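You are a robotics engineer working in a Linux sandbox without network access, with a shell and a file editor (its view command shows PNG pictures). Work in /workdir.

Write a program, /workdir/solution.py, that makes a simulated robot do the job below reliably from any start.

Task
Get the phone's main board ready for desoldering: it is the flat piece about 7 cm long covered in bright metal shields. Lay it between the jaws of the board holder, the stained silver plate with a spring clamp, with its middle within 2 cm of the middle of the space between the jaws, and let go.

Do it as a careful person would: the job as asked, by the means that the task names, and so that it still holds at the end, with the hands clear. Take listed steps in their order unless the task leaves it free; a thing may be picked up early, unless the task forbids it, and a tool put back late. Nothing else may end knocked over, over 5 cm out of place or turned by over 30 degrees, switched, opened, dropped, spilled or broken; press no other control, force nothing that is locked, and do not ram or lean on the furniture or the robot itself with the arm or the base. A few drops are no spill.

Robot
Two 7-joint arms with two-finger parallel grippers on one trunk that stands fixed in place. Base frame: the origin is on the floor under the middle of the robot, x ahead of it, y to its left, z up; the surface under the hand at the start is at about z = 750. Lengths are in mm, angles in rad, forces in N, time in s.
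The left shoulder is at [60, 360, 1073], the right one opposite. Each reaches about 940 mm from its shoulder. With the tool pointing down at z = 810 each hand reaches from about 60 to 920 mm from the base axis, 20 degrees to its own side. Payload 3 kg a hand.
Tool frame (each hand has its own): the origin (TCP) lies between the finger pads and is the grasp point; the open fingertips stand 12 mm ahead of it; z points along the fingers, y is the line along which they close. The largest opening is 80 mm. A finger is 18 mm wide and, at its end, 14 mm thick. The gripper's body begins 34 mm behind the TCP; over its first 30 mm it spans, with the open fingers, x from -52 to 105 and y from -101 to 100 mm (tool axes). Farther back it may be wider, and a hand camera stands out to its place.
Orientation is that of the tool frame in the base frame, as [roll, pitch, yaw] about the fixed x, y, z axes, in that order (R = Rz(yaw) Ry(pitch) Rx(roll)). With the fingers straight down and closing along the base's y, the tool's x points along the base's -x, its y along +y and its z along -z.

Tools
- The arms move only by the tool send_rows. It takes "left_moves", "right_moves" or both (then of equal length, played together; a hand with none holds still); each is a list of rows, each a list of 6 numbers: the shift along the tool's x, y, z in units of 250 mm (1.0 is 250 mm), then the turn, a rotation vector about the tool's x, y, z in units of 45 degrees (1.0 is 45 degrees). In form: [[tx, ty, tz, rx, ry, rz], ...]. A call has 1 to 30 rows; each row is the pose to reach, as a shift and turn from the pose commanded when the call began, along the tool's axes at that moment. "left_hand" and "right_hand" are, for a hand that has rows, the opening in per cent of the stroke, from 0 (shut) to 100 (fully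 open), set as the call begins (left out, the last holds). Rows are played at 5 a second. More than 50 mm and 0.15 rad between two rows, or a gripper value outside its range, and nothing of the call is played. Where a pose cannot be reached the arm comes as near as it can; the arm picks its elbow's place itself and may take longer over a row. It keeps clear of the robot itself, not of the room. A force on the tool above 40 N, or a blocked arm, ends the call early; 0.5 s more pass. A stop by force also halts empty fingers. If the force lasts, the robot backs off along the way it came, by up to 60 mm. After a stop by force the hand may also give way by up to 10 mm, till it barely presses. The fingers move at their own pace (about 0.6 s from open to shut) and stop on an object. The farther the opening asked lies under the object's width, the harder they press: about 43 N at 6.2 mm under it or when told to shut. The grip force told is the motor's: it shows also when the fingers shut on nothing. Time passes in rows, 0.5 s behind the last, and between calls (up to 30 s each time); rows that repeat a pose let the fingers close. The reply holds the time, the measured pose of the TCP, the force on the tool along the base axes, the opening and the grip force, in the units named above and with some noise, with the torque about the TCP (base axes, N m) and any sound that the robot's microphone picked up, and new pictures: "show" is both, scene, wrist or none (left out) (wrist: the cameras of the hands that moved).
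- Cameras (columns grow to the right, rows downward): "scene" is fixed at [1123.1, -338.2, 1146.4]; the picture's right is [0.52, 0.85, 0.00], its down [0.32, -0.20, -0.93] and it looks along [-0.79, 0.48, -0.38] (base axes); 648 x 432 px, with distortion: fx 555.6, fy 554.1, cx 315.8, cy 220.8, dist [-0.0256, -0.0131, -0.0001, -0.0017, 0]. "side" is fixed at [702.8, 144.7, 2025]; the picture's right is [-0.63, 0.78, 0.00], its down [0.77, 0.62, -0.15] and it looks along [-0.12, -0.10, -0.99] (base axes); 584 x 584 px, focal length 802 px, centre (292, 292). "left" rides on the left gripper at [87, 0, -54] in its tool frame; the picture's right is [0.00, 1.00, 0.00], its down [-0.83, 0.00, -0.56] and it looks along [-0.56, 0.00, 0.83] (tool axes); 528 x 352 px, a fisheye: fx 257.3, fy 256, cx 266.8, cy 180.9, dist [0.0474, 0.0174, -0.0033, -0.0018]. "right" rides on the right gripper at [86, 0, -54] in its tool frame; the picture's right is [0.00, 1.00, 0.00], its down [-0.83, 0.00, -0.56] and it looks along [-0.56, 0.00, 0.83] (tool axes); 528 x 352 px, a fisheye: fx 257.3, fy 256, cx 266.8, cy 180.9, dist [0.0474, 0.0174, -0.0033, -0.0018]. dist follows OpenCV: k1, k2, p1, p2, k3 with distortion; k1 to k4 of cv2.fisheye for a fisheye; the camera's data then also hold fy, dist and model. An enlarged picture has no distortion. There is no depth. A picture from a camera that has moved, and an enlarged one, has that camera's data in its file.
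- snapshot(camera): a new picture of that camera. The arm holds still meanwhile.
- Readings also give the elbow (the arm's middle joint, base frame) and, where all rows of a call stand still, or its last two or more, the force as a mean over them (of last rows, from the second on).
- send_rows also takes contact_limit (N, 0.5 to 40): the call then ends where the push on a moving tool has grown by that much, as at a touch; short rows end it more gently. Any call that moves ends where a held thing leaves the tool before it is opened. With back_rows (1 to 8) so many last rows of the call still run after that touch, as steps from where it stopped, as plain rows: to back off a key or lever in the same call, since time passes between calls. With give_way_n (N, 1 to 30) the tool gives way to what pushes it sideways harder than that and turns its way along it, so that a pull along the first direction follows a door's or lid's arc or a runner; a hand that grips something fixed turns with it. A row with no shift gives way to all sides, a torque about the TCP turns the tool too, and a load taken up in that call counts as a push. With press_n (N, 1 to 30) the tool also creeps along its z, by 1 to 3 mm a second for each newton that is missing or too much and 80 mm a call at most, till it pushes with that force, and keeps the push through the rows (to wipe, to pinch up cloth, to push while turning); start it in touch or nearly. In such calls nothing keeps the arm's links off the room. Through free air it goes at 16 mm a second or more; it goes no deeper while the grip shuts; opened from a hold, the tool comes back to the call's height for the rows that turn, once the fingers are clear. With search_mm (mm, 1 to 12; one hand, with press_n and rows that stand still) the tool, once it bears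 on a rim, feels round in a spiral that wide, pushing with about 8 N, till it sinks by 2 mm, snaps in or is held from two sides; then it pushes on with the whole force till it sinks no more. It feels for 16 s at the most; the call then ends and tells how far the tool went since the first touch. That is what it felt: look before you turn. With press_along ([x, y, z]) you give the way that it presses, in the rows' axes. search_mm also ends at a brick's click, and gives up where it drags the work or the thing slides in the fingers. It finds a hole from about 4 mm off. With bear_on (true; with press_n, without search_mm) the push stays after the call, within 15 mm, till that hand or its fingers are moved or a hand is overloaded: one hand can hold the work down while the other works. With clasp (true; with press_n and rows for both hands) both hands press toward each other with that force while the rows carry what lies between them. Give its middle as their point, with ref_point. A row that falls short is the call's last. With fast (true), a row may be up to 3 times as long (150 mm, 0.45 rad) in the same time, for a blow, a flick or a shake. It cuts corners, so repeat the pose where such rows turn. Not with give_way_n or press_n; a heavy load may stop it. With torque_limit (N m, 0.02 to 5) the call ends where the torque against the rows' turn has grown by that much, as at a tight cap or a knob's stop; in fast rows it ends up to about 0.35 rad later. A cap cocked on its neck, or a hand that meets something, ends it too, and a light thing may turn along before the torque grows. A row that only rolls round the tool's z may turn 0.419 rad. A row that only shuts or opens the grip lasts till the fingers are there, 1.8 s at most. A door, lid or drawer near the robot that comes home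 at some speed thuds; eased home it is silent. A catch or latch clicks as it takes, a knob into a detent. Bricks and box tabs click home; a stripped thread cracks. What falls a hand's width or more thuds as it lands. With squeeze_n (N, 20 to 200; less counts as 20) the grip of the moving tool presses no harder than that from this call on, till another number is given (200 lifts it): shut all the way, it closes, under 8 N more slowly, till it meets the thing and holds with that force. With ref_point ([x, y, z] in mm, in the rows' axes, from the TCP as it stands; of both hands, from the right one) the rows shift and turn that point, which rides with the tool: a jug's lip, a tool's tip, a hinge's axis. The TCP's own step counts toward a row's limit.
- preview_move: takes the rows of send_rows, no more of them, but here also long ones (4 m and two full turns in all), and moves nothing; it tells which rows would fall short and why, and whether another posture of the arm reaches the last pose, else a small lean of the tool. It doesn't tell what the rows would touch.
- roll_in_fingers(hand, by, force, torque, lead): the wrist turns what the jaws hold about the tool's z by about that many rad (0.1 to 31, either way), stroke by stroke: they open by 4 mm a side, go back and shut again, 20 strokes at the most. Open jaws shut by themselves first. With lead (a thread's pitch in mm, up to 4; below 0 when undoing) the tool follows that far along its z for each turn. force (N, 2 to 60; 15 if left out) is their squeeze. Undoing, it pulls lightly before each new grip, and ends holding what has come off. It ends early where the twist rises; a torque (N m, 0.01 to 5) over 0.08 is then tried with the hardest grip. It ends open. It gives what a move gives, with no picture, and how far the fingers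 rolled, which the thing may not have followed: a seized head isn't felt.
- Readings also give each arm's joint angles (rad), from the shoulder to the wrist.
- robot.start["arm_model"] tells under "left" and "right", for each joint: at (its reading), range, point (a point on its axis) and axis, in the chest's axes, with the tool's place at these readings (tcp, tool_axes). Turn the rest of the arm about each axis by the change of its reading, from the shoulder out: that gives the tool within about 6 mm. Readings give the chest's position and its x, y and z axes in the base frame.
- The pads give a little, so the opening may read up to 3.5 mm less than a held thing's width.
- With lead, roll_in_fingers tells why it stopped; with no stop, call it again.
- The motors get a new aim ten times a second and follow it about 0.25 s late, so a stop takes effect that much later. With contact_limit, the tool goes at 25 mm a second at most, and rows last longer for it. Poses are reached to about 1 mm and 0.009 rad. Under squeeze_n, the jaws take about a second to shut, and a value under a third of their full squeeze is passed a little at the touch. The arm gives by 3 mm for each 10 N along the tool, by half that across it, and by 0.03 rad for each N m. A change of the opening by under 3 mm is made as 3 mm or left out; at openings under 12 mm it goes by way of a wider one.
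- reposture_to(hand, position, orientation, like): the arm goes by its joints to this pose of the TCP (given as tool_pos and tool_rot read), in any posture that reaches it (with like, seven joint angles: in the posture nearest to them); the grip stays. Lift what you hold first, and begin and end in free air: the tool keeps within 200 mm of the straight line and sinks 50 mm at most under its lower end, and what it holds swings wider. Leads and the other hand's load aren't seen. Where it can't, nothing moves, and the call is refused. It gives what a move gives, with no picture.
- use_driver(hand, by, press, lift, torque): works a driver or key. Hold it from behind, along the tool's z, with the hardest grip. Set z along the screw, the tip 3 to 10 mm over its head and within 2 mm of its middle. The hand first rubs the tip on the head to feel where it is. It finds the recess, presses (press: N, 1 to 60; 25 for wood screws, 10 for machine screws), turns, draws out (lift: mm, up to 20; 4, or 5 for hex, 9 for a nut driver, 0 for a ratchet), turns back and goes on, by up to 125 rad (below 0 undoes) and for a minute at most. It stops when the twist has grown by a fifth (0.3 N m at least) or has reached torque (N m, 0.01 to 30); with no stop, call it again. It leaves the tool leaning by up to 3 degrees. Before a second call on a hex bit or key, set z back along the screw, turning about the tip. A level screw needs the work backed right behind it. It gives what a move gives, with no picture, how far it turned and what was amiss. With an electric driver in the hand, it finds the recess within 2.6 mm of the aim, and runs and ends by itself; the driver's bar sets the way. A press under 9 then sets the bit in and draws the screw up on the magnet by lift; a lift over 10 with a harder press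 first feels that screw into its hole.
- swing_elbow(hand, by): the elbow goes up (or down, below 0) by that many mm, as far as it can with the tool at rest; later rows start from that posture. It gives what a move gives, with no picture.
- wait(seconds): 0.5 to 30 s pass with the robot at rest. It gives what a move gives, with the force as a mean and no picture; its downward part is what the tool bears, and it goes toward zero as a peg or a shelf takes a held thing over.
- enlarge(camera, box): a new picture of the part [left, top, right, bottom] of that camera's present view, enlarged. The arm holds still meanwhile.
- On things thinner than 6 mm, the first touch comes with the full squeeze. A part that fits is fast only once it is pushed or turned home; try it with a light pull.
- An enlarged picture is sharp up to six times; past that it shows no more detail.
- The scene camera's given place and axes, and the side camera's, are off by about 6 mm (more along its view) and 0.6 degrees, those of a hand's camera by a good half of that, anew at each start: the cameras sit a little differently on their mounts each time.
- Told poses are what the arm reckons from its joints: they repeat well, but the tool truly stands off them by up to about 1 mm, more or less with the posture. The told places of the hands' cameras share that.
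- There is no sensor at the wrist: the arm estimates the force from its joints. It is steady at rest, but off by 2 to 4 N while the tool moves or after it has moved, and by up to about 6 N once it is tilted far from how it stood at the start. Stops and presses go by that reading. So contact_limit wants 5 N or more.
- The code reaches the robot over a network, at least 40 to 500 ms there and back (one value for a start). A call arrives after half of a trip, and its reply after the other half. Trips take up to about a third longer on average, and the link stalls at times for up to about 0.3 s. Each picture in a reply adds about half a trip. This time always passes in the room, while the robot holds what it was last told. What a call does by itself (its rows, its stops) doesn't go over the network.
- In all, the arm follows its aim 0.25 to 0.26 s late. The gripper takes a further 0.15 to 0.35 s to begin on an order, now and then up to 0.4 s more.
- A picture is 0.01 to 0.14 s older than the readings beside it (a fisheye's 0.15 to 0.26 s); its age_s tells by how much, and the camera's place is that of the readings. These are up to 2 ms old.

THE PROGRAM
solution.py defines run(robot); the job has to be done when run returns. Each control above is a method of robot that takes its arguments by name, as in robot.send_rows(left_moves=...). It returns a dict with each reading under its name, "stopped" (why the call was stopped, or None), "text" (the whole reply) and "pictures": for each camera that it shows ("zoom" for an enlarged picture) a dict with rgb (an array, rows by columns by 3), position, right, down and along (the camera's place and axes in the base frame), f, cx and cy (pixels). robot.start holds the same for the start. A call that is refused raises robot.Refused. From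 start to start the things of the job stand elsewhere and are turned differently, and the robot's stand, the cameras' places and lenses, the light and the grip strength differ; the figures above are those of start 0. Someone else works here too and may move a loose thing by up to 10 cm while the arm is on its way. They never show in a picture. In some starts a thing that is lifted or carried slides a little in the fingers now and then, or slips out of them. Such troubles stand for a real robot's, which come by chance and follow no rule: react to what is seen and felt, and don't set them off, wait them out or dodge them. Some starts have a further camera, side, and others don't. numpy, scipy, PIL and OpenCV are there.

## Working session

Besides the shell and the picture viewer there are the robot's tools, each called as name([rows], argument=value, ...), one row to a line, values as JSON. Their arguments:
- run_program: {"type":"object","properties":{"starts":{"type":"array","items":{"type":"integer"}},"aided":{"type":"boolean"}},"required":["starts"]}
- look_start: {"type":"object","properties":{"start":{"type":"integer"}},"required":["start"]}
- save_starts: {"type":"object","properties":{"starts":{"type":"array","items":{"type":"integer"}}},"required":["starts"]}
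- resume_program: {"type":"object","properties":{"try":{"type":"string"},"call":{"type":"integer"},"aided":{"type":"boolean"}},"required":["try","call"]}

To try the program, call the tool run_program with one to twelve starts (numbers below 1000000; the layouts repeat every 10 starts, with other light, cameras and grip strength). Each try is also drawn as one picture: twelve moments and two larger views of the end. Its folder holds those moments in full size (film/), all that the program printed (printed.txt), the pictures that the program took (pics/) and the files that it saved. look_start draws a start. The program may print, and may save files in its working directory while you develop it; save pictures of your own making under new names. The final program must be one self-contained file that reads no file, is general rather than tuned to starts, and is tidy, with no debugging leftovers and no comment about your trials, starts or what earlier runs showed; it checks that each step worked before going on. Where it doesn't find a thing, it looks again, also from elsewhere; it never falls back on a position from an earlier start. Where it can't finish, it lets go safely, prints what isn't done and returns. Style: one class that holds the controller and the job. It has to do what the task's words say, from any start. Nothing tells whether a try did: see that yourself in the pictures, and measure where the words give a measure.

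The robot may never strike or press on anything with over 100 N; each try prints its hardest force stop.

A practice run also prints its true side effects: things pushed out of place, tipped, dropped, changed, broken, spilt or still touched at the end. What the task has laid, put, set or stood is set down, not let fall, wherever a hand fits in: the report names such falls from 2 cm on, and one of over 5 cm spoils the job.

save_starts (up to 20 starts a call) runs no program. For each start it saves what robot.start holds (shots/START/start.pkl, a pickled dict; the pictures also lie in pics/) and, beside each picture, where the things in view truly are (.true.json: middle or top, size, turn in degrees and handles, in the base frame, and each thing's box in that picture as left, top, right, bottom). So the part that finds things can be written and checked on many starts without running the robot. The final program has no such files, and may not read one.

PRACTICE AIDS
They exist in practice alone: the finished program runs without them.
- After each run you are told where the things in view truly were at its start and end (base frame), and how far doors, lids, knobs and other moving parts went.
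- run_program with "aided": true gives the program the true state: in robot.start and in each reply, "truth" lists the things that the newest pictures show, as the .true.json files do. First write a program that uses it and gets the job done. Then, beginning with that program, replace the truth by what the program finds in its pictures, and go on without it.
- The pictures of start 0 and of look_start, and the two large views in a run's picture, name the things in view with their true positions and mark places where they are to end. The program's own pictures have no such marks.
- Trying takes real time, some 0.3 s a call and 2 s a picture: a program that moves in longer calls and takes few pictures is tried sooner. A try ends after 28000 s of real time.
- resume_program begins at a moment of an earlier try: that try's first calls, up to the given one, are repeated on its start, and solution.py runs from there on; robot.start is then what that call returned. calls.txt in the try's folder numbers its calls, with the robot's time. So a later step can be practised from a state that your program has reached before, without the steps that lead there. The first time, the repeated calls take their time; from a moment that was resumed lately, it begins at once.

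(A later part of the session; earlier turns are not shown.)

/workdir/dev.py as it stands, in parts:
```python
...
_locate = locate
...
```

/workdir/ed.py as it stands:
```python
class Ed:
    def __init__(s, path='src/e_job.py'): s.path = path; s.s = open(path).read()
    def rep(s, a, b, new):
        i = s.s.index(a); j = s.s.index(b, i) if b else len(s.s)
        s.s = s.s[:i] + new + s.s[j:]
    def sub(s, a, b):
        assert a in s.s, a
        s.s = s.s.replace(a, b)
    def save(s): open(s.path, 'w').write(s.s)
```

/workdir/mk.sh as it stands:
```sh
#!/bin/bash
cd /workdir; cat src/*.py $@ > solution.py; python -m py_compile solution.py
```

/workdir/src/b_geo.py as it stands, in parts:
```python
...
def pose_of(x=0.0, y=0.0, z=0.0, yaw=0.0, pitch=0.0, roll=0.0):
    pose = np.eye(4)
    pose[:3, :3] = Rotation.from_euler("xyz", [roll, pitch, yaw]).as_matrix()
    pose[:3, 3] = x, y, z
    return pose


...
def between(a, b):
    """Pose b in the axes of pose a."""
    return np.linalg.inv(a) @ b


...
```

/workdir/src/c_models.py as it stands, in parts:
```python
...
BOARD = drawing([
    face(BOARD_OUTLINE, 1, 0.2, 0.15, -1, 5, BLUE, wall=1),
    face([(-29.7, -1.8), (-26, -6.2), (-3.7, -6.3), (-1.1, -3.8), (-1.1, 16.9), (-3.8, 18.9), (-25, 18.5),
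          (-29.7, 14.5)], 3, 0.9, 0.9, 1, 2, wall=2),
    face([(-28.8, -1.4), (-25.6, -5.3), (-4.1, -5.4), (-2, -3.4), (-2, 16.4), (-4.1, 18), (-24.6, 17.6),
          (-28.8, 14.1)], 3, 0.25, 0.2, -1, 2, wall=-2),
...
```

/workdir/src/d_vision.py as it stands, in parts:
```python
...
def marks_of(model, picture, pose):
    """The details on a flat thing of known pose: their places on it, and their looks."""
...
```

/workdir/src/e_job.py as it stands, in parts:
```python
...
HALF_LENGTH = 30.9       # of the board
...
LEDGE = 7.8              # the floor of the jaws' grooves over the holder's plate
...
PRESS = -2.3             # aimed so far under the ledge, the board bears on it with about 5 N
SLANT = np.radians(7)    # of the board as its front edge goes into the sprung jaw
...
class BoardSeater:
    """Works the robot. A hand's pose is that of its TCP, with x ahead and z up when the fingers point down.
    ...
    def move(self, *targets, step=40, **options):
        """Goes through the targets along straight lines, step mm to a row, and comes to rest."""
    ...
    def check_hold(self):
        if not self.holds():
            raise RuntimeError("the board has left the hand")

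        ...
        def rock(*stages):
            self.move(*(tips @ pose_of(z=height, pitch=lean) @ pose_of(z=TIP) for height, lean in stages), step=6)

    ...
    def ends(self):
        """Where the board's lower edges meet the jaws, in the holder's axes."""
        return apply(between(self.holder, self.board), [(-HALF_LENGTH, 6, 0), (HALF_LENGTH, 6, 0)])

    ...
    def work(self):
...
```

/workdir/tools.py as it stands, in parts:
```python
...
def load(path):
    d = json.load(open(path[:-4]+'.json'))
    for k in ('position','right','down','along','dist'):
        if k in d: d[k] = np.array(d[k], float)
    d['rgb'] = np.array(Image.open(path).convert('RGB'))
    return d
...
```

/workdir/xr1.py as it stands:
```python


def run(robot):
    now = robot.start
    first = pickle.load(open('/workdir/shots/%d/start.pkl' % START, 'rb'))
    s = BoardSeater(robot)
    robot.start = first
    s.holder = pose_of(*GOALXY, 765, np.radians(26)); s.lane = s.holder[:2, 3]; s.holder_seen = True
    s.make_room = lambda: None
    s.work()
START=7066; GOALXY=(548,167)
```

```bash
cd /workdir; cut -c1-200 runs/047_start7066/notes.txt | head -70
```

```text
145.0 r see_board True 0.12 [472.4 107.8 750.8 y-1.5 p2.5 r3.8]  B[545.0, 162.0, 777.0] y-64.0 t22 [764.0, 790.0] jaw -3.0 H[546.0, 166.0, 769.0] y-65.0
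145.0 r see_board True 0.06 [546.9 149.6 752.8 y-102.7 p1.6 r-0.7]  B[545.0, 162.0, 777.0] y-64.0 t22 [764.0, 790.0] jaw -3.0 H[546.0, 166.0, 769.0] y-65.0
145.0 r see_board True 0.06 [541.5 117.3 760.9 y32.4 p-1.2 r11.6]  B[545.0, 162.0, 777.0] y-64.0 t22 [764.0, 790.0] jaw -3.0 H[546.0, 166.0, 769.0] y-65.0
145.0 r see_board True 0.03 [455.1 149.5 754.8 y101.0 p-1.1 r0.2]  B[545.0, 162.0, 777.0] y-64.0 t22 [764.0, 790.0] jaw -3.0 H[546.0, 166.0, 769.0] y-65.0
150.5 r see_board True 0.23 [724.7 434.5 749.7 y98.1 p-0.5 r0.7]  B[545.0, 162.0, 777.0] y-64.0 t22 [764.0, 790.0] jaw -3.0 H[546.0, 166.0, 769.0] y-65.0
150.5 r see_board True 0.07 [472.3 107.6 755.3 y-6.8 p19.1 r4.0]  B[545.0, 162.0, 777.0] y-64.0 t22 [764.0, 790.0] jaw -3.0 H[546.0, 166.0, 769.0] y-65.0
150.5 r see_board True 0.11 [677.5 -96.5 769.5 y-179.7 p-1.4 r-1.1]  B[545.0, 162.0, 777.0] y-64.0 t22 [764.0, 790.0] jaw -3.0 H[546.0, 166.0, 769.0] y-65.0
150.5 r see_board True 0.05 [546.3 145.7 756.5 y-99.7 p-3.5 r-0.5]  B[545.0, 162.0, 777.0] y-64.0 t22 [764.0, 790.0] jaw -3.0 H[546.0, 166.0, 769.0] y-65.0
154.5 r see_board True 0.06 [667.3 -163.6 748.3 y4.4 p-7.3 r1.2]  B[545.0, 162.0, 777.0] y-64.0 t22 [764.0, 790.0] jaw -3.0 H[546.0, 166.0, 769.0] y-65.0
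154.5 r see_board True 0.07 [473.7 103.3 752.1 y-0.2 p-2.9 r-8.7]  B[545.0, 162.0, 777.0] y-64.0 t22 [764.0, 790.0] jaw -3.0 H[546.0, 166.0, 769.0] y-65.0
154.5 r see_board True 0.22 [698.1 409.2 768.6 y93.9 p2.7 r-2.5]  B[545.0, 162.0, 777.0] y-64.0 t22 [764.0, 790.0] jaw -3.0 H[546.0, 166.0, 769.0] y-65.0
154.5 r see_board True 0.07 [691.7 -118.1 756.9 y173.0 p-3.5 r4.7]  B[545.0, 162.0, 777.0] y-64.0 t22 [764.0, 790.0] jaw -3.0 H[546.0, 166.0, 769.0] y-65.0
159.1 r see_board True 0.04 [572.7 42.4 754.1 y-87.5 p-7.4 r8.6]  B[545.0, 162.0, 777.0] y-64.0 t22 [764.0, 790.0]
159.1 r see_board True 0.04 [850.5 -282.0 753.8 y-143.3 p0.1 r-1.6]  B[545.0, 162.0, 777.0] y-64.0 t22 [764.0, 790.0]
159.1 r see_board True 0.13 [582.7 180.7 774.0 y129.7 p-2.2 r2.7]  B[545.0, 162.0, 777.0] y-64.0 t22 [764.0, 790.0]
159.1 r see_board True 0.08 [647.6 -151.6 768.5 y-7.5 p8.4 r-20.0]  B[545.0, 162.0, 777.0] y-64.0 t22 [764.0, 790.0]
164.5 r see_board True 0.13 [567.6 35.4 759.2 y-87.4 p-12.1 r17.3]  B[545.0, 162.0, 777.0] y-64.0 t22 [764.0, 790.0]
164.5 r see_board True 0.04 [694.4 -124.9 753.9 y161.7 p-1.0 r-4.0]  B[545.0, 162.0, 777.0] y-64.0 t22 [764.0, 790.0]
164.5 r see_board True 0.07 [676.9 -107.9 744.4 y-97.5 p3.2 r-1.3]  B[545.0, 162.0, 777.0] y-64.0 t22 [764.0, 790.0]
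164.5 r see_board True 0.12 [353.0 -314.5 752.8 y-90.1 p0.6 r1.3]  B[545.0, 162.0, 777.0] y-64.0 t22 [764.0, 790.0]
169.8 r see_board True 0.07 [661.9 -148.2 751.4 y-7.9 p-6.2 r0.4]  B[545.0, 162.0, 777.0] y-64.0 t22 [764.0, 790.0]
169.8 r see_board True 0.00 [706.7 -391.2 753.1 y-93.6 p0.5 r0.0]  B[545.0, 162.0, 777.0] y-64.0 t22 [764.0, 790.0]
169.8 r see_board True 0.01 [714.1 -426.9 753.5 y78.8 p0.9 r1.4]  B[545.0, 162.0, 777.0] y-64.0 t22 [764.0, 790.0]
169.8 r see_board True 0.08 [659.6 -117.0 766.8 y-95.9 p4.5 r-0.1]  B[545.0, 162.0, 777.0] y-64.0 t22 [764.0, 790.0]
175.0 r see_board True 0.13 [656.1 -160.1 756.3 y-8.5 p-5.4 r-2.5]  B[545.0, 162.0, 777.0] y-64.0 t22 [764.0, 790.0]
175.0 r see_board True 0.01 [702.1 -386.3 752.8 y-81.7 p-0.8 r-0.2]  B[545.0, 162.0, 777.0] y-64.0 t22 [764.0, 790.0]
175.0 r see_board True 0.00 [699.5 -395.0 753.3 y-50.3 p0.2 r-0.0]  B[545.0, 162.0, 777.0] y-64.0 t22 [764.0, 790.0]
175.0 r see_board True 0.01 [730.4 -406.5 752.9 y135.7 p4.4 r-0.5]  B[545.0, 162.0, 777.0] y-64.0 t22 [764.0, 790.0]
175.0 r FAIL attempt the board is not to be seen 
185.9 l see_board True 0.19 [323.4 372.2 750.2 y-100.9 p-1.4 r10.2]  B[545.0, 162.0, 777.0] y-64.0 t22 [764.0, 790.0] H[546.0, 166.0, 769.0] y-65.0 jaw -3.0
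185.9 l see_board True 0.08 [431.2 -173.1 748.4 y-175.0 p5.4 r18.9]  B[545.0, 162.0, 777.0] y-64.0 t22 [764.0, 790.0] H[546.0, 166.0, 769.0] y-65.0 jaw -3.0
185.9 l see_board True 0.05 [573.1 33.6 754.9 y-57.7 p2.3 r-1.4]  B[545.0, 162.0, 777.0] y-64.0 t22 [764.0, 790.0] H[546.0, 166.0, 769.0] y-65.0 jaw -3.0
185.9 l see_board True 0.07 [318.0 -141.5 747.7 y11.6 p-15.1 r12.8]  B[545.0, 162.0, 777.0] y-64.0 t22 [764.0, 790.0] H[546.0, 166.0, 769.0] y-65.0 jaw -3.0
190.3 l see_board True 0.07 [407.1 -101.8 760.7 y-177.0 p3.4 r-4.2]  B[545.0, 162.0, 777.0] y-64.0 t22 [764.0, 790.0] H[546.0, 166.0, 769.0] y-65.0 jaw -3.0
190.3 l see_board True 0.15 [303.3 318.5 734.0 y-101.2 p0.3 r10.9]  B[545.0, 162.0, 777.0] y-64.0 t22 [764.0, 790.0] H[546.0, 166.0, 769.0] y-65.0 jaw -3.0
190.3 l see_board True 0.03 [576.8 31.5 753.4 y-55.3 p2.9 r0.1]  B[545.0, 162.0, 777.0] y-64.0 t22 [764.0, 790.0] H[546.0, 166.0, 769.0] y-65.0 jaw -3.0
190.3 l see_board True 0.08 [302.4 -101.7 756.2 y-64.2 p2.1 r-9.4]  B[545.0, 162.0, 777.0] y-64.0 t22 [764.0, 790.0] H[546.0, 166.0, 769.0] y-65.0 jaw -3.0
195.2 l see_board True 0.37 [544.7 165.9 768.7 y29.6 p5.1 r9.6]  B[545.0, 162.0, 777.0] y-64.0 t22 [764.0, 790.0] jaw -3.0 H[546.0, 166.0, 769.0] y-65.0
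195.2 l see_board True 0.10 [662.3 -162.5 750.3 y5.8 p-8.9 r0.8]  B[545.0, 162.0, 777.0] y-64.0 t22 [764.0, 790.0] jaw -3.0 H[546.0, 166.0, 769.0] y-65.0
195.2 l see_board True 0.04 [762.0 -28.4 744.0 y10.7 p-1.2 r-2.6]  B[545.0, 162.0, 777.0] y-64.0 t22 [764.0, 790.0] jaw -3.0 H[546.0, 166.0, 769.0] y-65.0
195.2 l see_board True 0.07 [539.2 150.4 755.7 y-98.4 p1.9 r-0.6]  B[545.0, 162.0, 777.0] y-64.0 t22 [764.0, 790.0] jaw -3.0 H[546.0, 166.0, 769.0] y-65.0
199.8 l see_board True 0.05 [568.0 44.1 752.2 y-85.4 p-5.3 r14.8]  B[545.0, 162.0, 777.0] y-64.0 t22 [764.0, 790.0]
199.8 l see_board True 0.14 [584.8 206.2 756.2 y118.6 p0.8 r3.7]  B[545.0, 162.0, 777.0] y-64.0 t22 [764.0, 790.0]
199.8 l see_board True 0.05 [835.8 -280.2 761.5 y-148.0 p-4.0 r-2.1]  B[545.0, 162.0, 777.0] y-64.0 t22 [764.0, 790.0]
199.8 l see_board True 0.06 [658.7 -156.6 752.1 y-1.3 p-6.2 r-9.5]  B[545.0, 162.0, 777.0] y-64.0 t22 [764.0, 790.0]
205.1 l see_board True 0.14 [565.1 39.7 761.6 y-87.8 p-11.4 r15.8]  B[545.0, 162.0, 777.0] y-64.0 t22 [764.0, 790.0]
205.1 l see_board True 0.02 [751.6 -449.6 753.7 y-109.4 p-5.9 r2.8]  B[545.0, 162.0, 777.0] y-64.0 t22 [764.0, 790.0]
205.1 l see_board True 0.05 [824.1 -120.3 752.0 y-108.1 p-5.6 r6.1]  B[545.0, 162.0, 777.0] y-64.0 t22 [764.0, 790.0]
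205.1 l see_board True 0.04 [696.9 -121.9 752.9 y158.5 p-3.1 r4.3]  B[545.0, 162.0, 777.0] y-64.0 t22 [764.0, 790.0]
205.1 l FAIL attempt the board is not to be seen 
216.7 r see_board True 0.03 [699.4 -122.5 751.3 y160.1 p-1.9 r-1.3]  B[545.0, 162.0, 777.0] y-64.0 t22 [764.0, 790.0]
216.7 r see_board True 0.05 [681.4 -145.8 732.8 y-8.1 p-11.0 r-3.7]  B[545.0, 162.0, 777.0] y-64.0 t22 [764.0, 790.0]
216.7 r see_board True 0.12 [552.4 9.2 778.5 y-72.1 p-6.6 r3.6]  B[545.0, 162.0, 777.0] y-64.0 t22 [764.0, 790.0]
216.7 r see_board True 0.01 [721.3 -431.7 753.7 y105.2 p1.3 r-1.5]  B[545.0, 162.0, 777.0] y-64.0 t22 [764.0, 790.0]
220.9 r see_board True 0.09 [677.2 -102.1 748.3 y-97.7 p-0.0 r0.7]  B[545.0, 162.0, 777.0] y-64.0 t22 [764.0, 790.0]
220.9 r see_board True 0.08 [683.2 -122.9 762.2 y172.3 p1.1 r5.0]  B[545.0, 162.0, 777.0] y-64.0 t22 [764.0, 790.0]
220.9 r see_board True 0.03 [767.7 -352.5 753.0 y87.9 p2.4 r2.8]  B[545.0, 162.0, 777.0] y-64.0 t22 [764.0, 790.0]
220.9 r see_board True 0.04 [452.3 -341.5 747.9 y-75.0 p-8.4 r-0.3]  B[545.0, 162.0, 777.0] y-64.0 t22 [764.0, 790.0]
225.3 r see_board True 0.07 [662.6 -147.2 750.6 y-8.0 p-6.5 r0.9]  B[545.0, 162.0, 777.0] y-64.0 t22 [764.0, 790.0]
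225.3 r see_board True 0.01 [705.6 -390.6 753.6 y-96.2 p0.6 r3.4]  B[545.0, 162.0, 777.0] y-64.0 t22 [764.0, 790.0]
225.3 r see_board True 0.01 [718.5 -429.0 752.7 y72.5 p2.8 r-0.4]  B[545.0, 162.0, 777.0] y-64.0 t22 [764.0, 790.0]
225.3 r see_board True 0.05 [669.8 -107.7 754.3 y-96.6 p-0.2 r-0.0]  B[545.0, 162.0, 777.0] y-64.0 t22 [764.0, 790.0]
230.5 r see_board True 0.12 [570.8 38.2 755.1 y-84.6 p-6.5 r11.2]  B[545.0, 162.0, 777.0] y-64.0 t22 [764.0, 790.0]
230.5 r see_board True 0.04 [686.2 -127.9 763.8 y159.1 p-6.7 r4.0]  B[545.0, 162.0, 777.0] y-64.0 t22 [764.0, 790.0]
230.5 r see_board True 0.07 [670.1 -109.9 755.7 y-100.3 p-5.4 r8.6]  B[545.0, 162.0, 777.0] y-64.0 t22 [764.0, 790.0]
230.5 r see_board True 0.13 [350.0 -319.7 746.7 y-90.0 p0.4 r-3.8]  B[545.0, 162.0, 777.0] y-64.0 t22 [764.0, 790.0]
235.6 r see_board True 0.13 [657.5 -158.0 754.7 y-7.7 p-4.7 r-2.1]  B[545.0, 162.0, 777.0] y-64.0 t22 [764.0, 790.0]
235.6 r see_board True 0.01 [701.6 -386.6 752.8 y-74.8 p0.6 r-0.7]  B[545.0, 162.0, 777.0] y-64.0 t22 [764.0, 790.0]
235.6 r see_board True 0.00 [694.4 -399.7 752.8 y-27.3 p1.1 r-0.3]  B[545.0, 162.0, 777.0] y-64.0 t22 [764.0, 790.0]
235.6 r see_board True 0.01 [725.4 -405.8 753.0 y128.7 p-0.8 r-4.1]  B[545.0, 162.0, 777.0] y-64.0 t22 [764.0, 790.0]
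```

```bash
cd /workdir; cat > match.py <<'E'
import sys,glob
run=sys.argv[1]
L=[l.split() for l in open(f'runs/{run}/calls.txt') if l[0].isdigit()]
E=[l for l in L if l[3]=='enlarge']
fs=sorted(int(f.split('/')[-1].split('_')[0]) for f in glob.glob(f'runs/{run}/pics/*_zoom.png'))
print(len(E),len(fs))
for k in map(int,sys.argv[2].split(',')): print('pic',k,'call',E[fs.index(k)])
E
python match.py 043_start7066 21,80,85,89,97; python match.py 043_start11502 35,73,656,659,214; tail -3 runs/043_start7066/calls.txt
cat > xr.py <<'E'


def run(robot):
    import sys; sys.path.insert(0, '/workdir')
    from tools import load
    now = robot.start
    first = pickle.load(open('/workdir/shots/%d/start.pkl' % START, 'rb'))
    s = BoardSeater(robot)
    robot.start = first
    s.holder = pose_of(*GOALXY, 765, np.radians(26)); s.lane = s.holder[:2, 3]; s.holder_seen = True
    p = load(MARKPIC[0]); q, b = _locate(BOARD, p, pose_of(*MARKPIC[1]), 10, 6, 0.1); s.marks = marks_of(BOARD, p, b)
    s.rest = np.array(REST, float); s.board = pose_of(*BOARDAT); s.sight_error['right'] = np.zeros(3)
    s.make_room = lambda: None
    s.work()
E
```

```text
35 35
pic 21 call ['18', '24.7', 's', 'enlarge']
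pic 80 call ['64', '111.1', 's', 'enlarge']
pic 85 call ['68', '117.0', 's', 'enlarge']
pic 89 call ['71', '119.4', 's', 'enlarge']
pic 97 call ['78', '132.2', 's', 'enlarge']
208 208
pic 35 call ['27', '47.8', 's', 'enlarge']
pic 73 call ['56', '108.9', 's', 'enlarge']
pic 656 call ['595', '1335.7', 's', 'enlarge']
pic 659 call ['598', '1339.4', 's', 'enlarge']
pic 214 call ['176', '386.7', 's', 'enlarge']
147 259.4 s enlarge
148 260.0 s enlarge
149 262.9 s send_rows
```

```bash
cd /workdir; cp xr.py xr1.py; echo "START=7066; GOALXY=(548,167); MARKPIC=('/workdir/runs/043_start7066/pics/021_zoom.png',(613.8,-259.3,752.5)); REST=(540,-246,753); BOARDAT=(550,165,774,0.45)" >> xr1.py; ./mk.sh dev.py xr1.py
```

```text
(no output)
```

resume_program(try="043_start7066", call=67, aided=true)

```text
start 7066: the program ran to its end; ended at 165 s after 32 calls; force stops 0; side effects: none; picture: runs/048_start7066/film.png
truly, at the start (base frame, mm): phone main board middle [609.0, -259.0, 754.0], turned -90.0 degrees; holder jaws top [543.0, 165.0, 772.0], turned -64.0 degrees; zoom knob middle [522.0, 327.0, 997.0], turned to 0.0 degrees (shut 0.0, open 270.0); ring light thumbscrew middle [538.0, 307.0, 971.0], turned to -0.0 degrees (shut 0.0, open 360.0); microscope head middle [562.0, 350.0, 1048.0], slid to -0.0 (shut -20.0, open 20.0); focus knob middle [661.0, 274.0, 965.0], turned to -0.2 degrees (shut -300.0, open 300.0); soldering iron middle [471.0, 205.0, 764.0], turned 180.0 degrees; solder wick spool middle [511.0, 255.0, 764.0], turned -90.0 degrees; copper wick middle middle [540.0, 220.0, 764.0], turned to 0.2 degrees (shut -60.0, open 60.0); copper wick end middle [550.0, 206.0, 765.0], turned to 0.0 degrees (shut -60.0, open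 60.0); holder jaw middle [569.0, 178.0, 771.0], slid to -3.0 (shut -3.0, open 8.0); board holder middle [560.0, 173.0, 769.0], turned -64.0 degrees; solder paste jar middle [566.0, 270.0, 775.0], turned 10.0 degrees; plastic pry pick middle [545.0, -150.0, 753.0], turned -90.0 degrees; stencil case middle [512.0, -150.0, 754.0], turned -90.0 degrees; steel dipping dish middle [705.0, -410.0, 764.0], turned -90.0 degrees
truly, at the end (base frame, mm): phone main board middle [551.0, 164.0, 773.0], turned -65.0 degrees; holder jaws top [549.0, 168.0, 772.0], turned -65.0 degrees; toothbrush middle [525.0, 17.0, 758.0], turned 129.0 degrees; used wick piece middle [551.0, -14.0, 753.0], turned -90.0 degrees; soldering iron middle [471.0, 205.0, 764.0], turned 180.0 degrees; grey screwdriver middle [528.0, -57.0, 761.0], turned 125.0 degrees; crumpled tissue middle [600.0, 40.0, 760.0]; board holder middle [566.0, 176.0, 769.0], turned -65.0 degrees; zoom knob middle [522.0, 327.0, 997.0], turned to 0.0 degrees (shut 0.0, open 270.0); holder jaw middle [578.0, 181.0, 771.0], slid to -0.1 (shut -3.0, open 8.0); flux syringe cap middle [529.0, -90.0, 762.0], turned 118.0 degrees; steel spatula middle [608.0, 7.0, 755.0], turned 128.0 degrees; flux syringe middle [562.0, -72.0, 762.0], turned 118.0 degrees; copper wick end middle [550.0, 206.0, 765.0], turned to 0.0 degrees (shut -60.0, open 60.0); copper wick middle middle [540.0, 220.0, 764.0], turned to 0.2 degrees (shut -60.0, open 60.0); soldering iron cord middle [491.0, 95.0, 687.0]
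truly, parts that move: zoom knob turns from 0 (shut) to 270 (open) degrees: 0 at the start, 0 to 0 on the way, 0 at the end; ring light thumbscrew turns from 0 (shut) to 360 (open) degrees: -0 at the start, -0 to -0 on the way, -0 at the end; microscope head slides from -20 (shut) to 20 (open) mm: -0 at the start, -0 to -0 on the way, -0 at the end; focus knob turns from -300 (shut) to 300 (open) degrees: -0.2 at the start, -0.2 to -0.2 on the way, -0.2 at the end; copper wick middle turns from -60 (shut) to 60 (open) degrees: 0.2 at the start, 0.2 to 0.2 on the way, 0.2 at the end; copper wick end turns from -60 (shut) to 60 (open) degrees: 0 at the start, 0 to 0 on the way, 0 at the end; holder jaw slides from -3 (shut) to 8 (open) mm: -3 at the start, -3 to 3.1 on the way, -0.1 at the end; tweezers arm turns from 0 (shut) to 3 (open) degrees: -0 at the start, -0 to -0 on the way, -0 at the end
The board is clamped between the jaws of the holder.
```

```bash
cd /workdir; cut -c1-190 $(ls -d runs/* | tail -1)/notes.txt | grep -v see_holder | head -50
```

```text
117.0 r see_board True 0.79 [550.3 164.4 773.1 y25.4 p-4.3 r-0.4]  B[546.0, 163.0, 776.0] y-65.0 t4 [772.0, 779.0] jaw -0.1 H[561.0, 174.0, 769.0] y-65.0
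119.6 r see_board True 0.82 [550.5 164.6 773.5 y25.4 p-4.1 r-0.3]  B[546.0, 163.0, 776.0] y-65.0 t4 [772.0, 779.0] jaw -0.1 H[561.0, 174.0, 769.0] y-65.0
119.6 r costs [] [550.5 164.6 773.5 y25.4 p-4.1 r-0.3] 
119.6 r way 0 
132.1 r grip 0.67 [-2.8 -1.1 -8.9 y0.0 p-4.4 r-0.3]  B[546.0, 162.0, 776.0] y-65.0 t4 [772.0, 779.0] H[561.0, 174.0, 769.0] y-64.0 jaw -0.1
132.1 r width 38.60 [552.9 165.6 782.0 y25.5 p0.1 r-0.1]  B[546.0, 162.0, 776.0] y-65.0 t4 [772.0, 779.0] H[561.0, 174.0, 769.0] y-64.0 jaw -0.1
135.3 r unhook [-30.7   1.7   7.5  31.    1.7  11.8] 
136.9 r grip 0.76 [-2.6 0.4 -9.0 y0.0 p-5.1 r-0.2]  B[550.0, 164.0, 799.0] y-65.0 t2 [796.0, 801.0] jaw -3.0 H[566.0, 176.0, 769.0] y-65.0
136.9 r FAIL-not lift True [-2.6 0.4 -9.0 y0.0 p-5.1 r-0.2] 
138.6 r grip 0.71 [-2.6 0.5 -9.2 y-0.0 p-5.1 r0.0]  B[539.0, 157.0, 800.0] y-65.0 t7 [795.0, 805.0] H[566.0, 176.0, 769.0] y-65.0 jaw -3.0
138.6 r both [-13.2 -5.4 33.6 y0.3 p6.9 r0.1] [17.5 -5.2 29.9] 
142.4 r grip 0.61 [-2.7 0.1 -9.2 y0.1 p-5.5 r-0.2]  B[542.0, 160.0, 785.0] y-65.0 t7 [779.0, 790.0] H[566.0, 176.0, 769.0] y-65.0 jaw -3.0
142.4 r both [-9.0 -4.5 18.5 y0.4 p6.6 r-0.0] [21.7 -4.3 15. ] 
148.3 r lag [-0.2 -0.5 -0.6 y0.4 p0.1 r-0.0]  B[549.0, 163.0, 780.0] y-65.0 t7 [775.0, 785.0] H[566.0, 176.0, 769.0] y-65.0 jaw -1.5
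149.8 r grip 0.57 [-3.0 0.2 -9.2 y0.0 p-5.4 r-0.1]  B[549.0, 163.0, 777.0] y-65.0 t7 [772.0, 782.0] H[566.0, 176.0, 769.0] y-65.0 jaw -2.3
149.8 r both [-2.1 -4.1 11.2 y0.3 p6.9 r-0.1] [28.6 -4.   7.4] 
152.7 r lag [-0.4 -0.2 1.3 y0.3 p-0.2 r-0.2]  B[553.0, 165.0, 777.0] y-65.0 t7 [772.0, 782.0] H[566.0, 176.0, 769.0] y-65.0 jaw 1.5
152.7 r grip 0.58 [-2.7 0.4 -9.2 y-0.0 p-5.2 r0.0]  B[553.0, 165.0, 777.0] y-65.0 t7 [772.0, 782.0] H[566.0, 176.0, 769.0] y-65.0 jaw 1.5
152.7 r both [1.8 -3.9 10.9 y0.3 p6.9 r0.1] [32.5 -3.8  7.2] 
161.1 r see_board True 0.68 [554.8 166.6 770.8 y25.5 p-0.3 r0.3]  B[551.0, 164.0, 773.0] y-65.0 t1 [772.0, 775.0] jaw -0.1 H[566.0, 176.0, 769.0] y-65.0
161.1 r seated [0.1 -4.2 7.4 y0.1 p0.1 r0.6]  B[551.0, 164.0, 773.0] y-65.0 t1 [772.0, 775.0] jaw -0.1 H[566.0, 176.0, 769.0] y-65.0
```

```bash
cd /workdir; cp xr.py xr1.py; echo "START=11502; GOALXY=(544,261); MARKPIC=('/workdir/runs/043_start11502/pics/035_zoom.png',(597.7,-108,753.2,0.127)); REST=(574,-154,753); BOARDAT=(573,-155,753,2.44)" >> xr1.py; ./mk.sh dev.py xr1.py
```

```text
(no output)
```

resume_program(try="043_start11502", call=55, aided=true)

```text
start 11502: the program ran to its end; ended at 247 s after 121 calls; force stops 0; side effects: none; picture: runs/049_start11502/film.png
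truly, at the start (base frame, mm): phone main board middle [607.0, -195.0, 754.0], turned -90.0 degrees; holder jaws top [543.0, 265.0, 772.0], turned -64.0 degrees; soldering iron middle [471.0, 305.0, 764.0], turned 180.0 degrees; zoom knob middle [522.0, 427.0, 997.0], turned to 0.0 degrees (shut 0.0, open 270.0); board holder middle [560.0, 273.0, 769.0], turned -64.0 degrees; holder jaw middle [569.0, 278.0, 771.0], slid to -3.0 (shut -3.0, open 8.0); copper wick end middle [550.0, 306.0, 765.0], turned to 0.0 degrees (shut -60.0, open 60.0); solder wick spool middle [511.0, 355.0, 764.0], turned -90.0 degrees; toothbrush middle [525.0, 117.0, 758.0], turned 129.0 degrees; microscope head middle [562.0, 450.0, 1048.0], slid to -0.0 (shut -20.0, open 20.0); focus knob middle [661.0, 374.0, 965.0], turned to -0.2 degrees (shut -300.0, open 300.0); solder paste jar middle [566.0, 370.0, 775.0], turned 10.0 degrees; crumpled tissue middle [600.0, 140.0, 760.0]; steel dipping dish middle [705.0, -310.0, 764.0], turned -90.0 degrees; used wick piece middle [551.0, 86.0, 753.0], turned -90.0 degrees; soldering iron cord middle [491.0, 195.0, 687.0]
truly, at the end (base frame, mm): phone main board middle [575.0, -152.0, 754.0], turned 50.0 degrees; holder jaws top [543.0, 265.0, 772.0], turned -64.0 degrees; plastic pry pick middle [545.0, -50.0, 753.0], turned -90.0 degrees; stencil case middle [512.0, -50.0, 754.0], turned -90.0 degrees; phone battery middle [617.0, -30.0, 760.0], turned -91.0 degrees; opened phone middle [628.0, -32.0, 757.0], turned -91.0 degrees; marker pen middle [703.0, -78.0, 757.0], turned -1.0 degrees; earpiece speaker middle [553.0, -2.0, 754.0], turned -88.0 degrees; flux syringe cap middle [529.0, 10.0, 762.0], turned 118.0 degrees; marker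 pen cap middle [703.0, -28.0, 757.0], turned -1.0 degrees; flux syringe middle [562.0, 28.0, 762.0], turned 118.0 degrees; purple screwdriver middle [721.0, -47.0, 757.0], turned 2.0 degrees; tweezers arm middle [727.0, -39.0, 757.0], turned to -0.0 degrees (shut 0.0, open 3.0); tweezers middle [727.0, -32.0, 754.0], turned -177.0 degrees; vibration motor middle [681.0, 7.0, 754.0], turned -90.0 degrees; grey screwdriver middle [528.0, 43.0, 761.0], turned 125.0 degrees
truly, parts that move: zoom knob turns from 0 (shut) to 270 (open) degrees: 0 at the start, 0 to 0 on the way, 0 at the end; holder jaw slides from -3 (shut) to 8 (open) mm: -3 at the start, -3 to -3 on the way, -3 at the end; copper wick end turns from -60 (shut) to 60 (open) degrees: 0 at the start, 0 to 0 on the way, 0 at the end; microscope head slides from -20 (shut) to 20 (open) mm: -0 at the start, -0 to -0 on the way, -0 at the end; focus knob turns from -300 (shut) to 300 (open) degrees: -0.2 at the start, -0.2 to -0.2 on the way, -0.2 at the end; plate temperature dial turns from 0 (shut) to 270 (open) degrees: 0 at the start, 0 to 0 on the way, 0 at the end; tweezers arm turns from 0 (shut) to 3 (open) degrees: -0 at the start, -0 to -0 on the way, -0 at the end
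Not done: the board is not clamped between the jaws of the holder.
```

```bash
cd /workdir; cut -c1-170 $(ls -d runs/* | tail -1)/notes.txt | grep -v see_holder | head -50; sed -i 's/BOARDAT=(573,-155,753,2.44)/BOARDAT=(537.5,266,776,3.59)/; s/GOALXY=(544,261)/GOALXY=(541,260)/' xr1.py; ./mk.sh dev.py xr1.py
```

```text
108.6 r see_board True 0.66 [579.9 -155.2 753.3 y139.9 p0.2 r-0.7]  B[575.0, -152.0, 754.0] y50.0 t0 [753.0, 756.0]
111.8 r STOP the arm fell short [396.6 -328.7 1000.4 y0.0 p0.0 r0.0] [-0.1, 0.3, -0.2] 80.10 None 
111.8 r FAIL attempt the arm fell short 
113.2 r see_board True 0.76 [579.2 -156.0 754.0 y139.8 p0.3 r-0.3]  B[575.0, -152.0, 754.0] y50.0 t0 [753.0, 756.0]
115.2 r STOP the arm fell short [396.4 -328.9 1000.5 y0.0 p0.0 r0.0] [0.1, 0.5, -0.4] 80.10 None 
115.2 r FAIL attempt the arm fell short 
116.6 r see_board True 0.77 [579.1 -156.1 754.3 y139.8 p0.4 r-0.4]  B[575.0, -152.0, 754.0] y50.0 t0 [753.0, 756.0]
118.6 r STOP the arm fell short [396.4 -328.9 1000.5 y0.0 p0.0 r0.0] [0.1, 0.5, -0.3] 80.10 None 
118.6 r FAIL attempt the arm fell short 
119.9 r see_board True 0.76 [579.3 -155.9 753.9 y139.7 p0.4 r-0.4]  B[575.0, -152.0, 754.0] y50.0 t0 [753.0, 756.0]
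122.0 r STOP the arm fell short [396.4 -328.9 1000.5 y0.0 p0.0 r0.0] [0.0, 0.4, -0.2] 80.10 None 
122.0 r FAIL attempt the arm fell short 
123.4 r see_board True 0.76 [578.9 -156.1 754.4 y139.8 p0.3 r-0.4]  B[575.0, -152.0, 754.0] y50.0 t0 [753.0, 756.0]
125.5 r STOP the arm fell short [396.4 -328.9 1000.5 y0.0 p0.0 r0.0] [0.0, 0.5, -0.3] 80.10 None 
125.5 r FAIL attempt the arm fell short 
126.9 r see_board True 0.76 [579.4 -155.8 753.8 y139.8 p0.4 r-0.3]  B[575.0, -152.0, 754.0] y50.0 t0 [753.0, 756.0]
128.9 r STOP the arm fell short [396.4 -328.9 1000.5 y0.0 p0.0 r0.0] [0.2, 0.5, -0.4] 80.10 None 
128.9 r FAIL attempt the arm fell short 
130.3 r see_board True 0.75 [579.1 -156.0 754.2 y139.7 p0.4 r-0.3]  B[575.0, -152.0, 754.0] y50.0 t0 [753.0, 756.0]
132.3 r STOP the arm fell short [396.4 -328.9 1000.5 y0.0 p0.0 r0.0] [0.2, 0.5, -0.3] 80.10 None 
132.3 r FAIL attempt the arm fell short 
133.7 r see_board True 0.76 [579.3 -155.9 753.9 y139.8 p0.4 r-0.4]  B[575.0, -152.0, 754.0] y50.0 t0 [753.0, 756.0]
135.6 r STOP the arm fell short [396.4 -328.9 1000.5 y0.0 p0.0 r0.0] [-0.1, 0.4, -0.5] 80.10 None 
135.6 r FAIL attempt the arm fell short 
137.0 r see_board True 0.76 [579.0 -156.1 754.4 y139.8 p0.3 r-0.4]  B[575.0, -152.0, 754.0] y50.0 t0 [753.0, 756.0]
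138.9 r STOP the arm fell short [396.4 -328.9 1000.5 y0.0 p0.0 r0.0] [0.2, 0.5, -0.2] 80.10 None 
138.9 r FAIL attempt the arm fell short 
140.3 r see_board True 0.77 [579.4 -155.8 753.8 y139.8 p0.4 r-0.3]  B[575.0, -152.0, 754.0] y50.0 t0 [753.0, 756.0]
142.3 r STOP the arm fell short [396.4 -328.9 1000.5 y0.0 p0.0 r0.0] [-0.1, 0.4, -0.4] 80.10 None 
142.3 r FAIL attempt the arm fell short 
143.7 r see_board True 0.76 [579.0 -156.0 754.3 y139.8 p0.3 r-0.4]  B[575.0, -152.0, 754.0] y50.0 t0 [753.0, 756.0]
145.6 r STOP the arm fell short [396.4 -328.9 1000.5 y0.0 p0.0 r0.0] [0.0, 0.4, -0.4] 80.10 None 
145.6 r FAIL attempt the arm fell short 
147.0 r see_board True 0.76 [579.3 -155.9 753.9 y139.8 p0.4 r-0.3]  B[575.0, -152.0, 754.0] y50.0 t0 [753.0, 756.0]
149.0 r STOP the arm fell short [396.4 -328.9 1000.5 y0.0 p0.0 r0.0] [0.0, 0.4, -0.5] 80.10 None 
149.0 r FAIL attempt the arm fell short 
150.4 r see_board True 0.77 [579.1 -156.0 754.2 y139.8 p0.4 r-0.4]  B[575.0, -152.0, 754.0] y50.0 t0 [753.0, 756.0]
152.4 r STOP the arm fell short [396.4 -328.9 1000.5 y0.0 p0.0 r0.0] [0.3, 0.6, -0.1] 80.10 None 
152.4 r FAIL attempt the arm fell short 
153.8 r see_board True 0.76 [579.3 -155.9 753.9 y139.8 p0.4 r-0.3]  B[575.0, -152.0, 754.0] y50.0 t0 [753.0, 756.0]
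155.8 r STOP the arm fell short [396.4 -328.9 1000.5 y0.0 p0.0 r0.0] [0.0, 0.8, -0.3] 80.10 None 
155.8 r FAIL attempt the arm fell short 
157.2 r see_board True 0.76 [579.0 -156.1 754.3 y139.8 p0.3 r-0.3]  B[575.0, -152.0, 754.0] y50.0 t0 [753.0, 756.0]
159.1 r STOP the arm fell short [396.4 -328.9 1000.5 y0.0 p0.0 r0.0] [0.1, 0.6, -0.4] 80.10 None 
159.1 r FAIL attempt the arm fell short 
160.5 r see_board True 0.76 [579.3 -155.9 753.9 y139.8 p0.4 r-0.4]  B[575.0, -152.0, 754.0] y50.0 t0 [753.0, 756.0]
162.5 r STOP the arm fell short [396.4 -328.9 1000.5 y0.0 p0.0 r0.0] [0.3, 0.6, -0.3] 80.10 None 
162.5 r FAIL attempt the arm fell short 
163.8 r see_board True 0.77 [579.1 -156.0 754.3 y139.8 p0.4 r-0.3]  B[575.0, -152.0, 754.0] y50.0 t0 [753.0, 756.0]
165.8 r STOP the arm fell short [396.4 -328.9 1000.5 y0.0 p0.0 r0.0] [0.2, 0.3, -0.6] 80.10 None 
```

resume_program(try="043_start11502", call=594, aided=true)

```text
start 11502: the program ran to its end; ended at 2151 s after 395 calls; force stops 0; side effects: none; picture: runs/050_start11502/film.png
truly, at the start (base frame, mm): phone main board middle [607.0, -195.0, 754.0], turned -90.0 degrees; holder jaws top [543.0, 265.0, 772.0], turned -64.0 degrees; soldering iron middle [471.0, 305.0, 764.0], turned 180.0 degrees; zoom knob middle [522.0, 427.0, 997.0], turned to 0.0 degrees (shut 0.0, open 270.0); board holder middle [560.0, 273.0, 769.0], turned -64.0 degrees; holder jaw middle [569.0, 278.0, 771.0], slid to -3.0 (shut -3.0, open 8.0); copper wick end middle [550.0, 306.0, 765.0], turned to 0.0 degrees (shut -60.0, open 60.0); solder wick spool middle [511.0, 355.0, 764.0], turned -90.0 degrees; toothbrush middle [525.0, 117.0, 758.0], turned 129.0 degrees; microscope head middle [562.0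, 450.0, 1048.0], slid to -0.0 (shut -20.0, open 20.0); focus knob middle [661.0, 374.0, 965.0], turned to -0.2 degrees (shut -300.0, open 300.0); solder paste jar middle [566.0, 370.0, 775.0], turned 10.0 degrees; crumpled tissue middle [600.0, 140.0, 760.0]; steel dipping dish middle [705.0, -310.0, 764.0], turned -90.0 degrees; used wick piece middle [551.0, 86.0, 753.0], turned -90.0 degrees; soldering iron cord middle [491.0, 195.0, 687.0]
truly, at the end (base frame, mm): phone main board middle [523.0, 245.0, 777.0], turned 128.0 degrees; holder jaws top [527.0, 240.0, 775.0], turned -53.0 degrees; grey screwdriver middle [528.0, 43.0, 761.0], turned 125.0 degrees; flux syringe cap middle [529.0, 10.0, 762.0], turned 118.0 degrees; toothbrush middle [525.0, 117.0, 758.0], turned 129.0 degrees; used wick piece middle [551.0, 86.0, 753.0], turned -90.0 degrees; flux syringe middle [562.0, 28.0, 762.0], turned 118.0 degrees; earpiece speaker middle [553.0, -2.0, 754.0], turned -88.0 degrees; stencil case middle [512.0, -50.0, 754.0], turned -90.0 degrees; solder offcut middle [534.0, 154.0, 753.0], turned -90.0 degrees; plastic pry pick middle [545.0, -50.0, 753.0], turned -90.0 degrees; steel spatula middle [608.0, 107.0, 755.0], turned 128.0 degrees; crumpled tissue middle [600.0, 140.0, 760.0]; charging board middle [627.0, 64.0, 754.0], turned -90.0 degrees; flex cable middle [633.0, 39.0, 755.0], turned -90.0 degrees; alcohol bottle cap middle [697.0, 62.0, 868.0], turned -138.0 degrees
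truly, parts that move: zoom knob turns from 0 (shut) to 270 (open) degrees: 0 at the start, 0 to 0 on the way, 0 at the end; holder jaw slides from -3 (shut) to 8 (open) mm: -3 at the start, -3 to 3.1 on the way, -0 at the end; copper wick end turns from -60 (shut) to 60 (open) degrees: 0 at the start, 0 to 0 on the way, 0 at the end; microscope head slides from -20 (shut) to 20 (open) mm: -0 at the start, -0 to -0 on the way, -0 at the end; focus knob turns from -300 (shut) to 300 (open) degrees: -0.2 at the start, -0.2 to -0.2 on the way, -0.2 at the end; tweezers arm turns from 0 (shut) to 3 (open) degrees: -0 at the start, -0 to -0 on the way, -0 at the end; copper wick middle turns from -60 (shut) to 60 (open) degrees: 0.2 at the start, 0.2 to 0.4 on the way, 0.4 at the end; copper wick root turns from -60 (shut) to 60 (open) degrees: 6.3 at the start, 6.3 to 19.4 on the way, 19.4 at the end
The board is clamped between the jaws of the holder.
```

```bash
cd /workdir; cut -c1-170 $(ls -d runs/* | tail -1)/notes.txt | grep -v see_holder | head -50
```

```text
1335.4 r see_board True 0.00 [537.5 266.0 776.0 y-154.3 p0.0 r0.0]  B[537.0, 270.0, 778.0] y116.0 t8 [772.0, 784.0] H[557.0, 272.0, 769.0] y-64.0 jaw -3.0
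1335.4 r see_board True 0.06 [291.0 -399.6 753.0 y-2.3 p0.2 r0.1]  B[537.0, 270.0, 778.0] y116.0 t8 [772.0, 784.0] H[557.0, 272.0, 769.0] y-64.0 jaw -3.0
1335.4 r see_board True 0.02 [450.3 -552.9 752.8 y0.1 p-0.7 r-0.2]  B[537.0, 270.0, 778.0] y116.0 t8 [772.0, 784.0] H[557.0, 272.0, 769.0] y-64.0 jaw -3.0
1335.4 r see_board True 0.05 [171.3 -210.5 749.0 y-27.2 p-10.3 r0.5]  B[537.0, 270.0, 778.0] y116.0 t8 [772.0, 784.0] H[557.0, 272.0, 769.0] y-64.0 jaw -3.0
1335.4 r see_board True 0.01 [451.8 -255.3 752.4 y-88.5 p0.6 r-1.1]  B[537.0, 270.0, 778.0] y116.0 t8 [772.0, 784.0] H[557.0, 272.0, 769.0] y-64.0 jaw -3.0
1335.4 r see_board True 0.11 [438.3 -396.9 744.2 y89.2 p-2.0 r-10.9]  B[537.0, 270.0, 778.0] y116.0 t8 [772.0, 784.0] H[557.0, 272.0, 769.0] y-64.0 jaw -3.0
1335.4 r see_board False 0.29 [395.9 -467.9 766.3 y154.7 p3.0 r-2.7]  B[537.0, 270.0, 778.0] y116.0 t8 [772.0, 784.0] H[557.0, 272.0, 769.0] y-64.0 jaw -3.0
1335.4 r see_board False 0.42 [379.3 -473.3 782.4 y-17.0 p1.9 r-20.6]  B[537.0, 270.0, 778.0] y116.0 t8 [772.0, 784.0] H[557.0, 272.0, 769.0] y-64.0 jaw -3.0
1335.4 r see_board False 0.26 [203.1 -497.4 755.9 y178.3 p-3.9 r18.5]  B[537.0, 270.0, 778.0] y116.0 t8 [772.0, 784.0] H[557.0, 272.0, 769.0] y-64.0 jaw -3.0
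1335.4 r see_board False 0.38 [203.0 -508.1 758.5 y-0.1 p-0.9 r-2.2]  B[537.0, 270.0, 778.0] y116.0 t8 [772.0, 784.0] H[557.0, 272.0, 769.0] y-64.0 jaw -3.0
1347.9 r STOP the arm fell short [443.3 -33.7 1000.5 y0.0 p0.0 r0.0] [1.1, 0.1, -1.3] 80.10 None 
1347.9 r FAIL attempt the arm fell short 
1349.3 r see_board True 0.78 [542.7 268.4 774.3 y-154.3 p8.7 r-0.3]  B[537.0, 270.0, 778.0] y116.0 t8 [772.0, 784.0] H[557.0, 272.0, 769.0] y-64.0 jaw -3.0
1363.2 l see_board True 0.89 [537.6 266.4 776.6 y-154.3 p7.8 r-0.3]  B[537.0, 270.0, 778.0] y116.0 t8 [772.0, 784.0] jaw -3.0 H[557.0, 272.0, 769.0] y-64.0
1372.3 l STOP stopped in row 21 (left hand): the force on the tool changed by as much as was asked; the commanded pose now lies on the row's line, as far along as the too
1377.3 l see_board True 0.89 [537.8 266.5 776.6 y-154.2 p7.8 r-0.2]  B[537.0, 270.0, 778.0] y116.0 t8 [772.0, 784.0] jaw -3.0 H[557.0, 272.0, 769.0] y-64.0
1377.3 l see_board True 0.87 [537.8 266.5 775.8 y-154.2 p7.8 r-0.4]  B[537.0, 270.0, 778.0] y116.0 t8 [772.0, 784.0] jaw -3.0 H[557.0, 272.0, 769.0] y-64.0
1377.3 l sight [0.  0.  0.9] 
1377.3 l costs [] [537.8 266.5 775.8 y-154.2 p7.8 r-0.4] 
1377.3 l way 0 
1392.3 l grip 0.79 [2.0 -3.7 -9.4 y-179.9 p8.3 r-0.3]  B[538.0, 267.0, 778.0] y116.0 t8 [772.0, 784.0] H[557.0, 272.0, 769.0] y-64.0 jaw -3.0
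1392.3 l width 38.60 [536.2 265.6 784.5 y25.7 p-0.1 r0.1]  B[538.0, 267.0, 778.0] y116.0 t8 [772.0, 784.0] H[557.0, 272.0, 769.0] y-64.0 jaw -3.0
1392.3 l unhook [ 27.3  -1.4  14.4 -33.9  -1.5   5.7] 
1394.8 l grip 0.78 [2.5 -3.3 -9.2 y-179.8 p8.3 r-0.6]  B[538.0, 267.0, 800.0] y116.0 t8 [794.0, 806.0] H[555.0, 272.0, 781.0] y-64.0 jaw -3.0
1394.8 l FAIL-not lift False [2.5 -3.3 -9.2 y-179.8 p8.3 r-0.6] 
1407.2 l STOP stopped in row 16 (left hand): the force on the tool changed by as much as was asked; the commanded pose now lies on the row's line, as far along as the too
1412.3 l see_board True 0.82 [574.0 -157.9 752.1 y140.0 p-0.5 r-0.2]  B[577.0, -155.0, 754.0] y50.0 t0 [753.0, 756.0]
1414.9 l see_board True 0.82 [573.8 -157.8 752.2 y140.0 p-0.5 r-0.3]  B[577.0, -155.0, 754.0] y50.0 t0 [753.0, 756.0]
1414.9 l costs [] [573.8 -157.8 752.2 y140.0 p-0.5 r-0.3] 
1414.9 l way 0 
1422.5 l STOP stopped in row 10 (left hand): the force on the tool changed by as much as was asked; the commanded pose now lies on the row's line, as far along as the too
1433.4 l grip 0.74 [3.6 -3.7 -13.2 y-178.9 p-0.4 r-0.2]  B[575.0, -158.0, 755.0] y51.0 t0 [753.0, 756.0]
1433.4 l width 38.40 [572.0 -156.1 765.3 y-40.1 p0.0 r-0.0]  B[575.0, -158.0, 755.0] y51.0 t0 [753.0, 756.0]
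1443.0 l STOP stopped in row 12 (left hand): the force on the tool changed by as much as was asked; the commanded pose now lies on the row's line, as far along as the too
1452.2 l grip 0.80 [2.8 0.7 -9.8 y-178.7 p10.6 r-0.1]  B[573.0, -157.0, 766.0] y-37.0 t11 [759.0, 773.0]
1459.5 l grip 0.81 [2.2 0.6 -9.0 y-178.8 p9.9 r0.0]  B[573.0, -157.0, 767.0] y-37.0 t10 [760.0, 774.0]
1465.1 l grip 0.82 [2.6 0.5 -8.7 y-178.8 p10.0 r0.0]  B[573.0, -156.0, 766.0] y-37.0 t10 [760.0, 773.0]
1470.8 l grip 0.81 [2.5 0.8 -8.9 y-178.8 p9.7 r-0.1]  B[573.0, -156.0, 767.0] y-37.0 t10 [760.0, 773.0]
1476.4 l grip 0.82 [2.3 0.6 -8.6 y-178.8 p9.6 r-0.2]  B[573.0, -156.0, 767.0] y-37.0 t9 [760.0, 773.0]
1476.4 l FAIL-not deeper 
1476.4 l unhook [-185.  -397.1    3.  -130.9 -369.1   -7.4] 
1479.2 l grip 0.87 [2.6 0.7 -9.0 y-178.8 p9.6 r0.0]  B[573.0, -156.0, 801.0] y-37.0 t9 [794.0, 807.0]
1479.2 l FAIL-not lift False [2.6 0.7 -9.0 y-178.8 p9.6 r0.0] 
1490.5 l STOP stopped in row 16 (left hand): the force on the tool changed by as much as was asked; the commanded pose now lies on the row's line, as far along as the too
1495.4 l see_board True 0.80 [575.8 -155.2 752.2 y140.1 p-0.4 r-0.3]  B[576.0, -155.0, 754.0] y50.0 t0 [753.0, 756.0]
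1498.0 l see_board True 0.79 [575.6 -155.2 751.8 y140.1 p-0.4 r-0.3]  B[576.0, -155.0, 754.0] y50.0 t0 [753.0, 756.0]
1498.0 l costs [] [575.6 -155.2 751.8 y140.1 p-0.4 r-0.3] 
1498.0 l way 0 
1505.5 l STOP stopped in row 8 (left hand): the force on the tool changed by as much as was asked; the commanded pose now lies on the row's line, as far along as the tool
1514.7 l grip 0.73 [3.1 -0.1 -13.6 y-179.3 p-0.8 r0.4]  B[576.0, -155.0, 755.0] y51.0 t1 [753.0, 756.0]
```

```bash
cd /workdir; cat > e1.py <<'E'
from ed import Ed
e=Ed()
e.rep('''            if depth < 2.5:''','''            else:
                return
            self.see_grip''','''            if depth < 2.5:
                rock((7, 0), (6, 0.8), (7, 0.2), (2, -LEAN), (7, 0))
            elif abs(slope) > 0.09:
                lean = -LEAN * np.sign(slope)
                level = (HALF_LENGTH + np.sign(lean) * self.grip[0, 3]) * np.sin(LEAN) - depth
                rock((9, lean), (level - give, lean))
                rock((9, lean), (7, 0))
                give += 1
''')
e.sub('''        for _ in range(5):
            self.check_hold()
            depth''','''        give = 4.5  # of the arm, before the board swivels between the fingers
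        for _ in range(6):
            self.check_hold()
            depth''')
e.sub('''CROSSWISE = -0.7 ''','''LEAN = 0.27              # of the hand on the mat: so far back, its camera still clears the bench
CROSSWISE = -0.7 ''')
e.rep('''        for x, y, z in self.ends():''','''    def overhang''','''        x, y, z = min(self.ends(), key=lambda end: abs(end[2] - LEDGE))
        if 24 < abs(x) < 39 and abs(y) < 25 and abs(z - LEDGE) < 3:
            other_end = self.holder @ pose_of(-x, 0, LEDGE)
            hand = between(other_end, self.aim[self.hand])
            self.move(*(other_end @ pose_of(-3.5 * np.sign(x), 0, PRESS, pitch=-slant * np.sign(x)) @ hand
                        for slant in (0, SLANT)), step=1.5)

''')
e.save()
E
PYTHONPATH=. python e1.py
sed -i "s/s.sight_error\['right'\] = np.zeros(3)/s.sight_error[HAND] = np.zeros(3)/; s/    s.make_room = lambda: None/    s.hand = HAND\n    for _ in range(8):\n        if not s.works(s.attempt) and not s.works(s.recover): s.works(s.let_go)\n        if s.done: break\n    print('done', s.done)/; /^    s.work()/d" xr.py
cp xr.py xr1.py; echo "HAND='left'; START=11502; GOALXY=(544,261); MARKPIC=('/workdir/runs/043_start11502/pics/035_zoom.png',(597.7,-108,753.2,0.127)); REST=(574,-154,753); BOARDAT=(573,-155,753,2.44)" >> xr1.py; ./mk.sh dev.py xr1.py
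```

```text
(no output)
```

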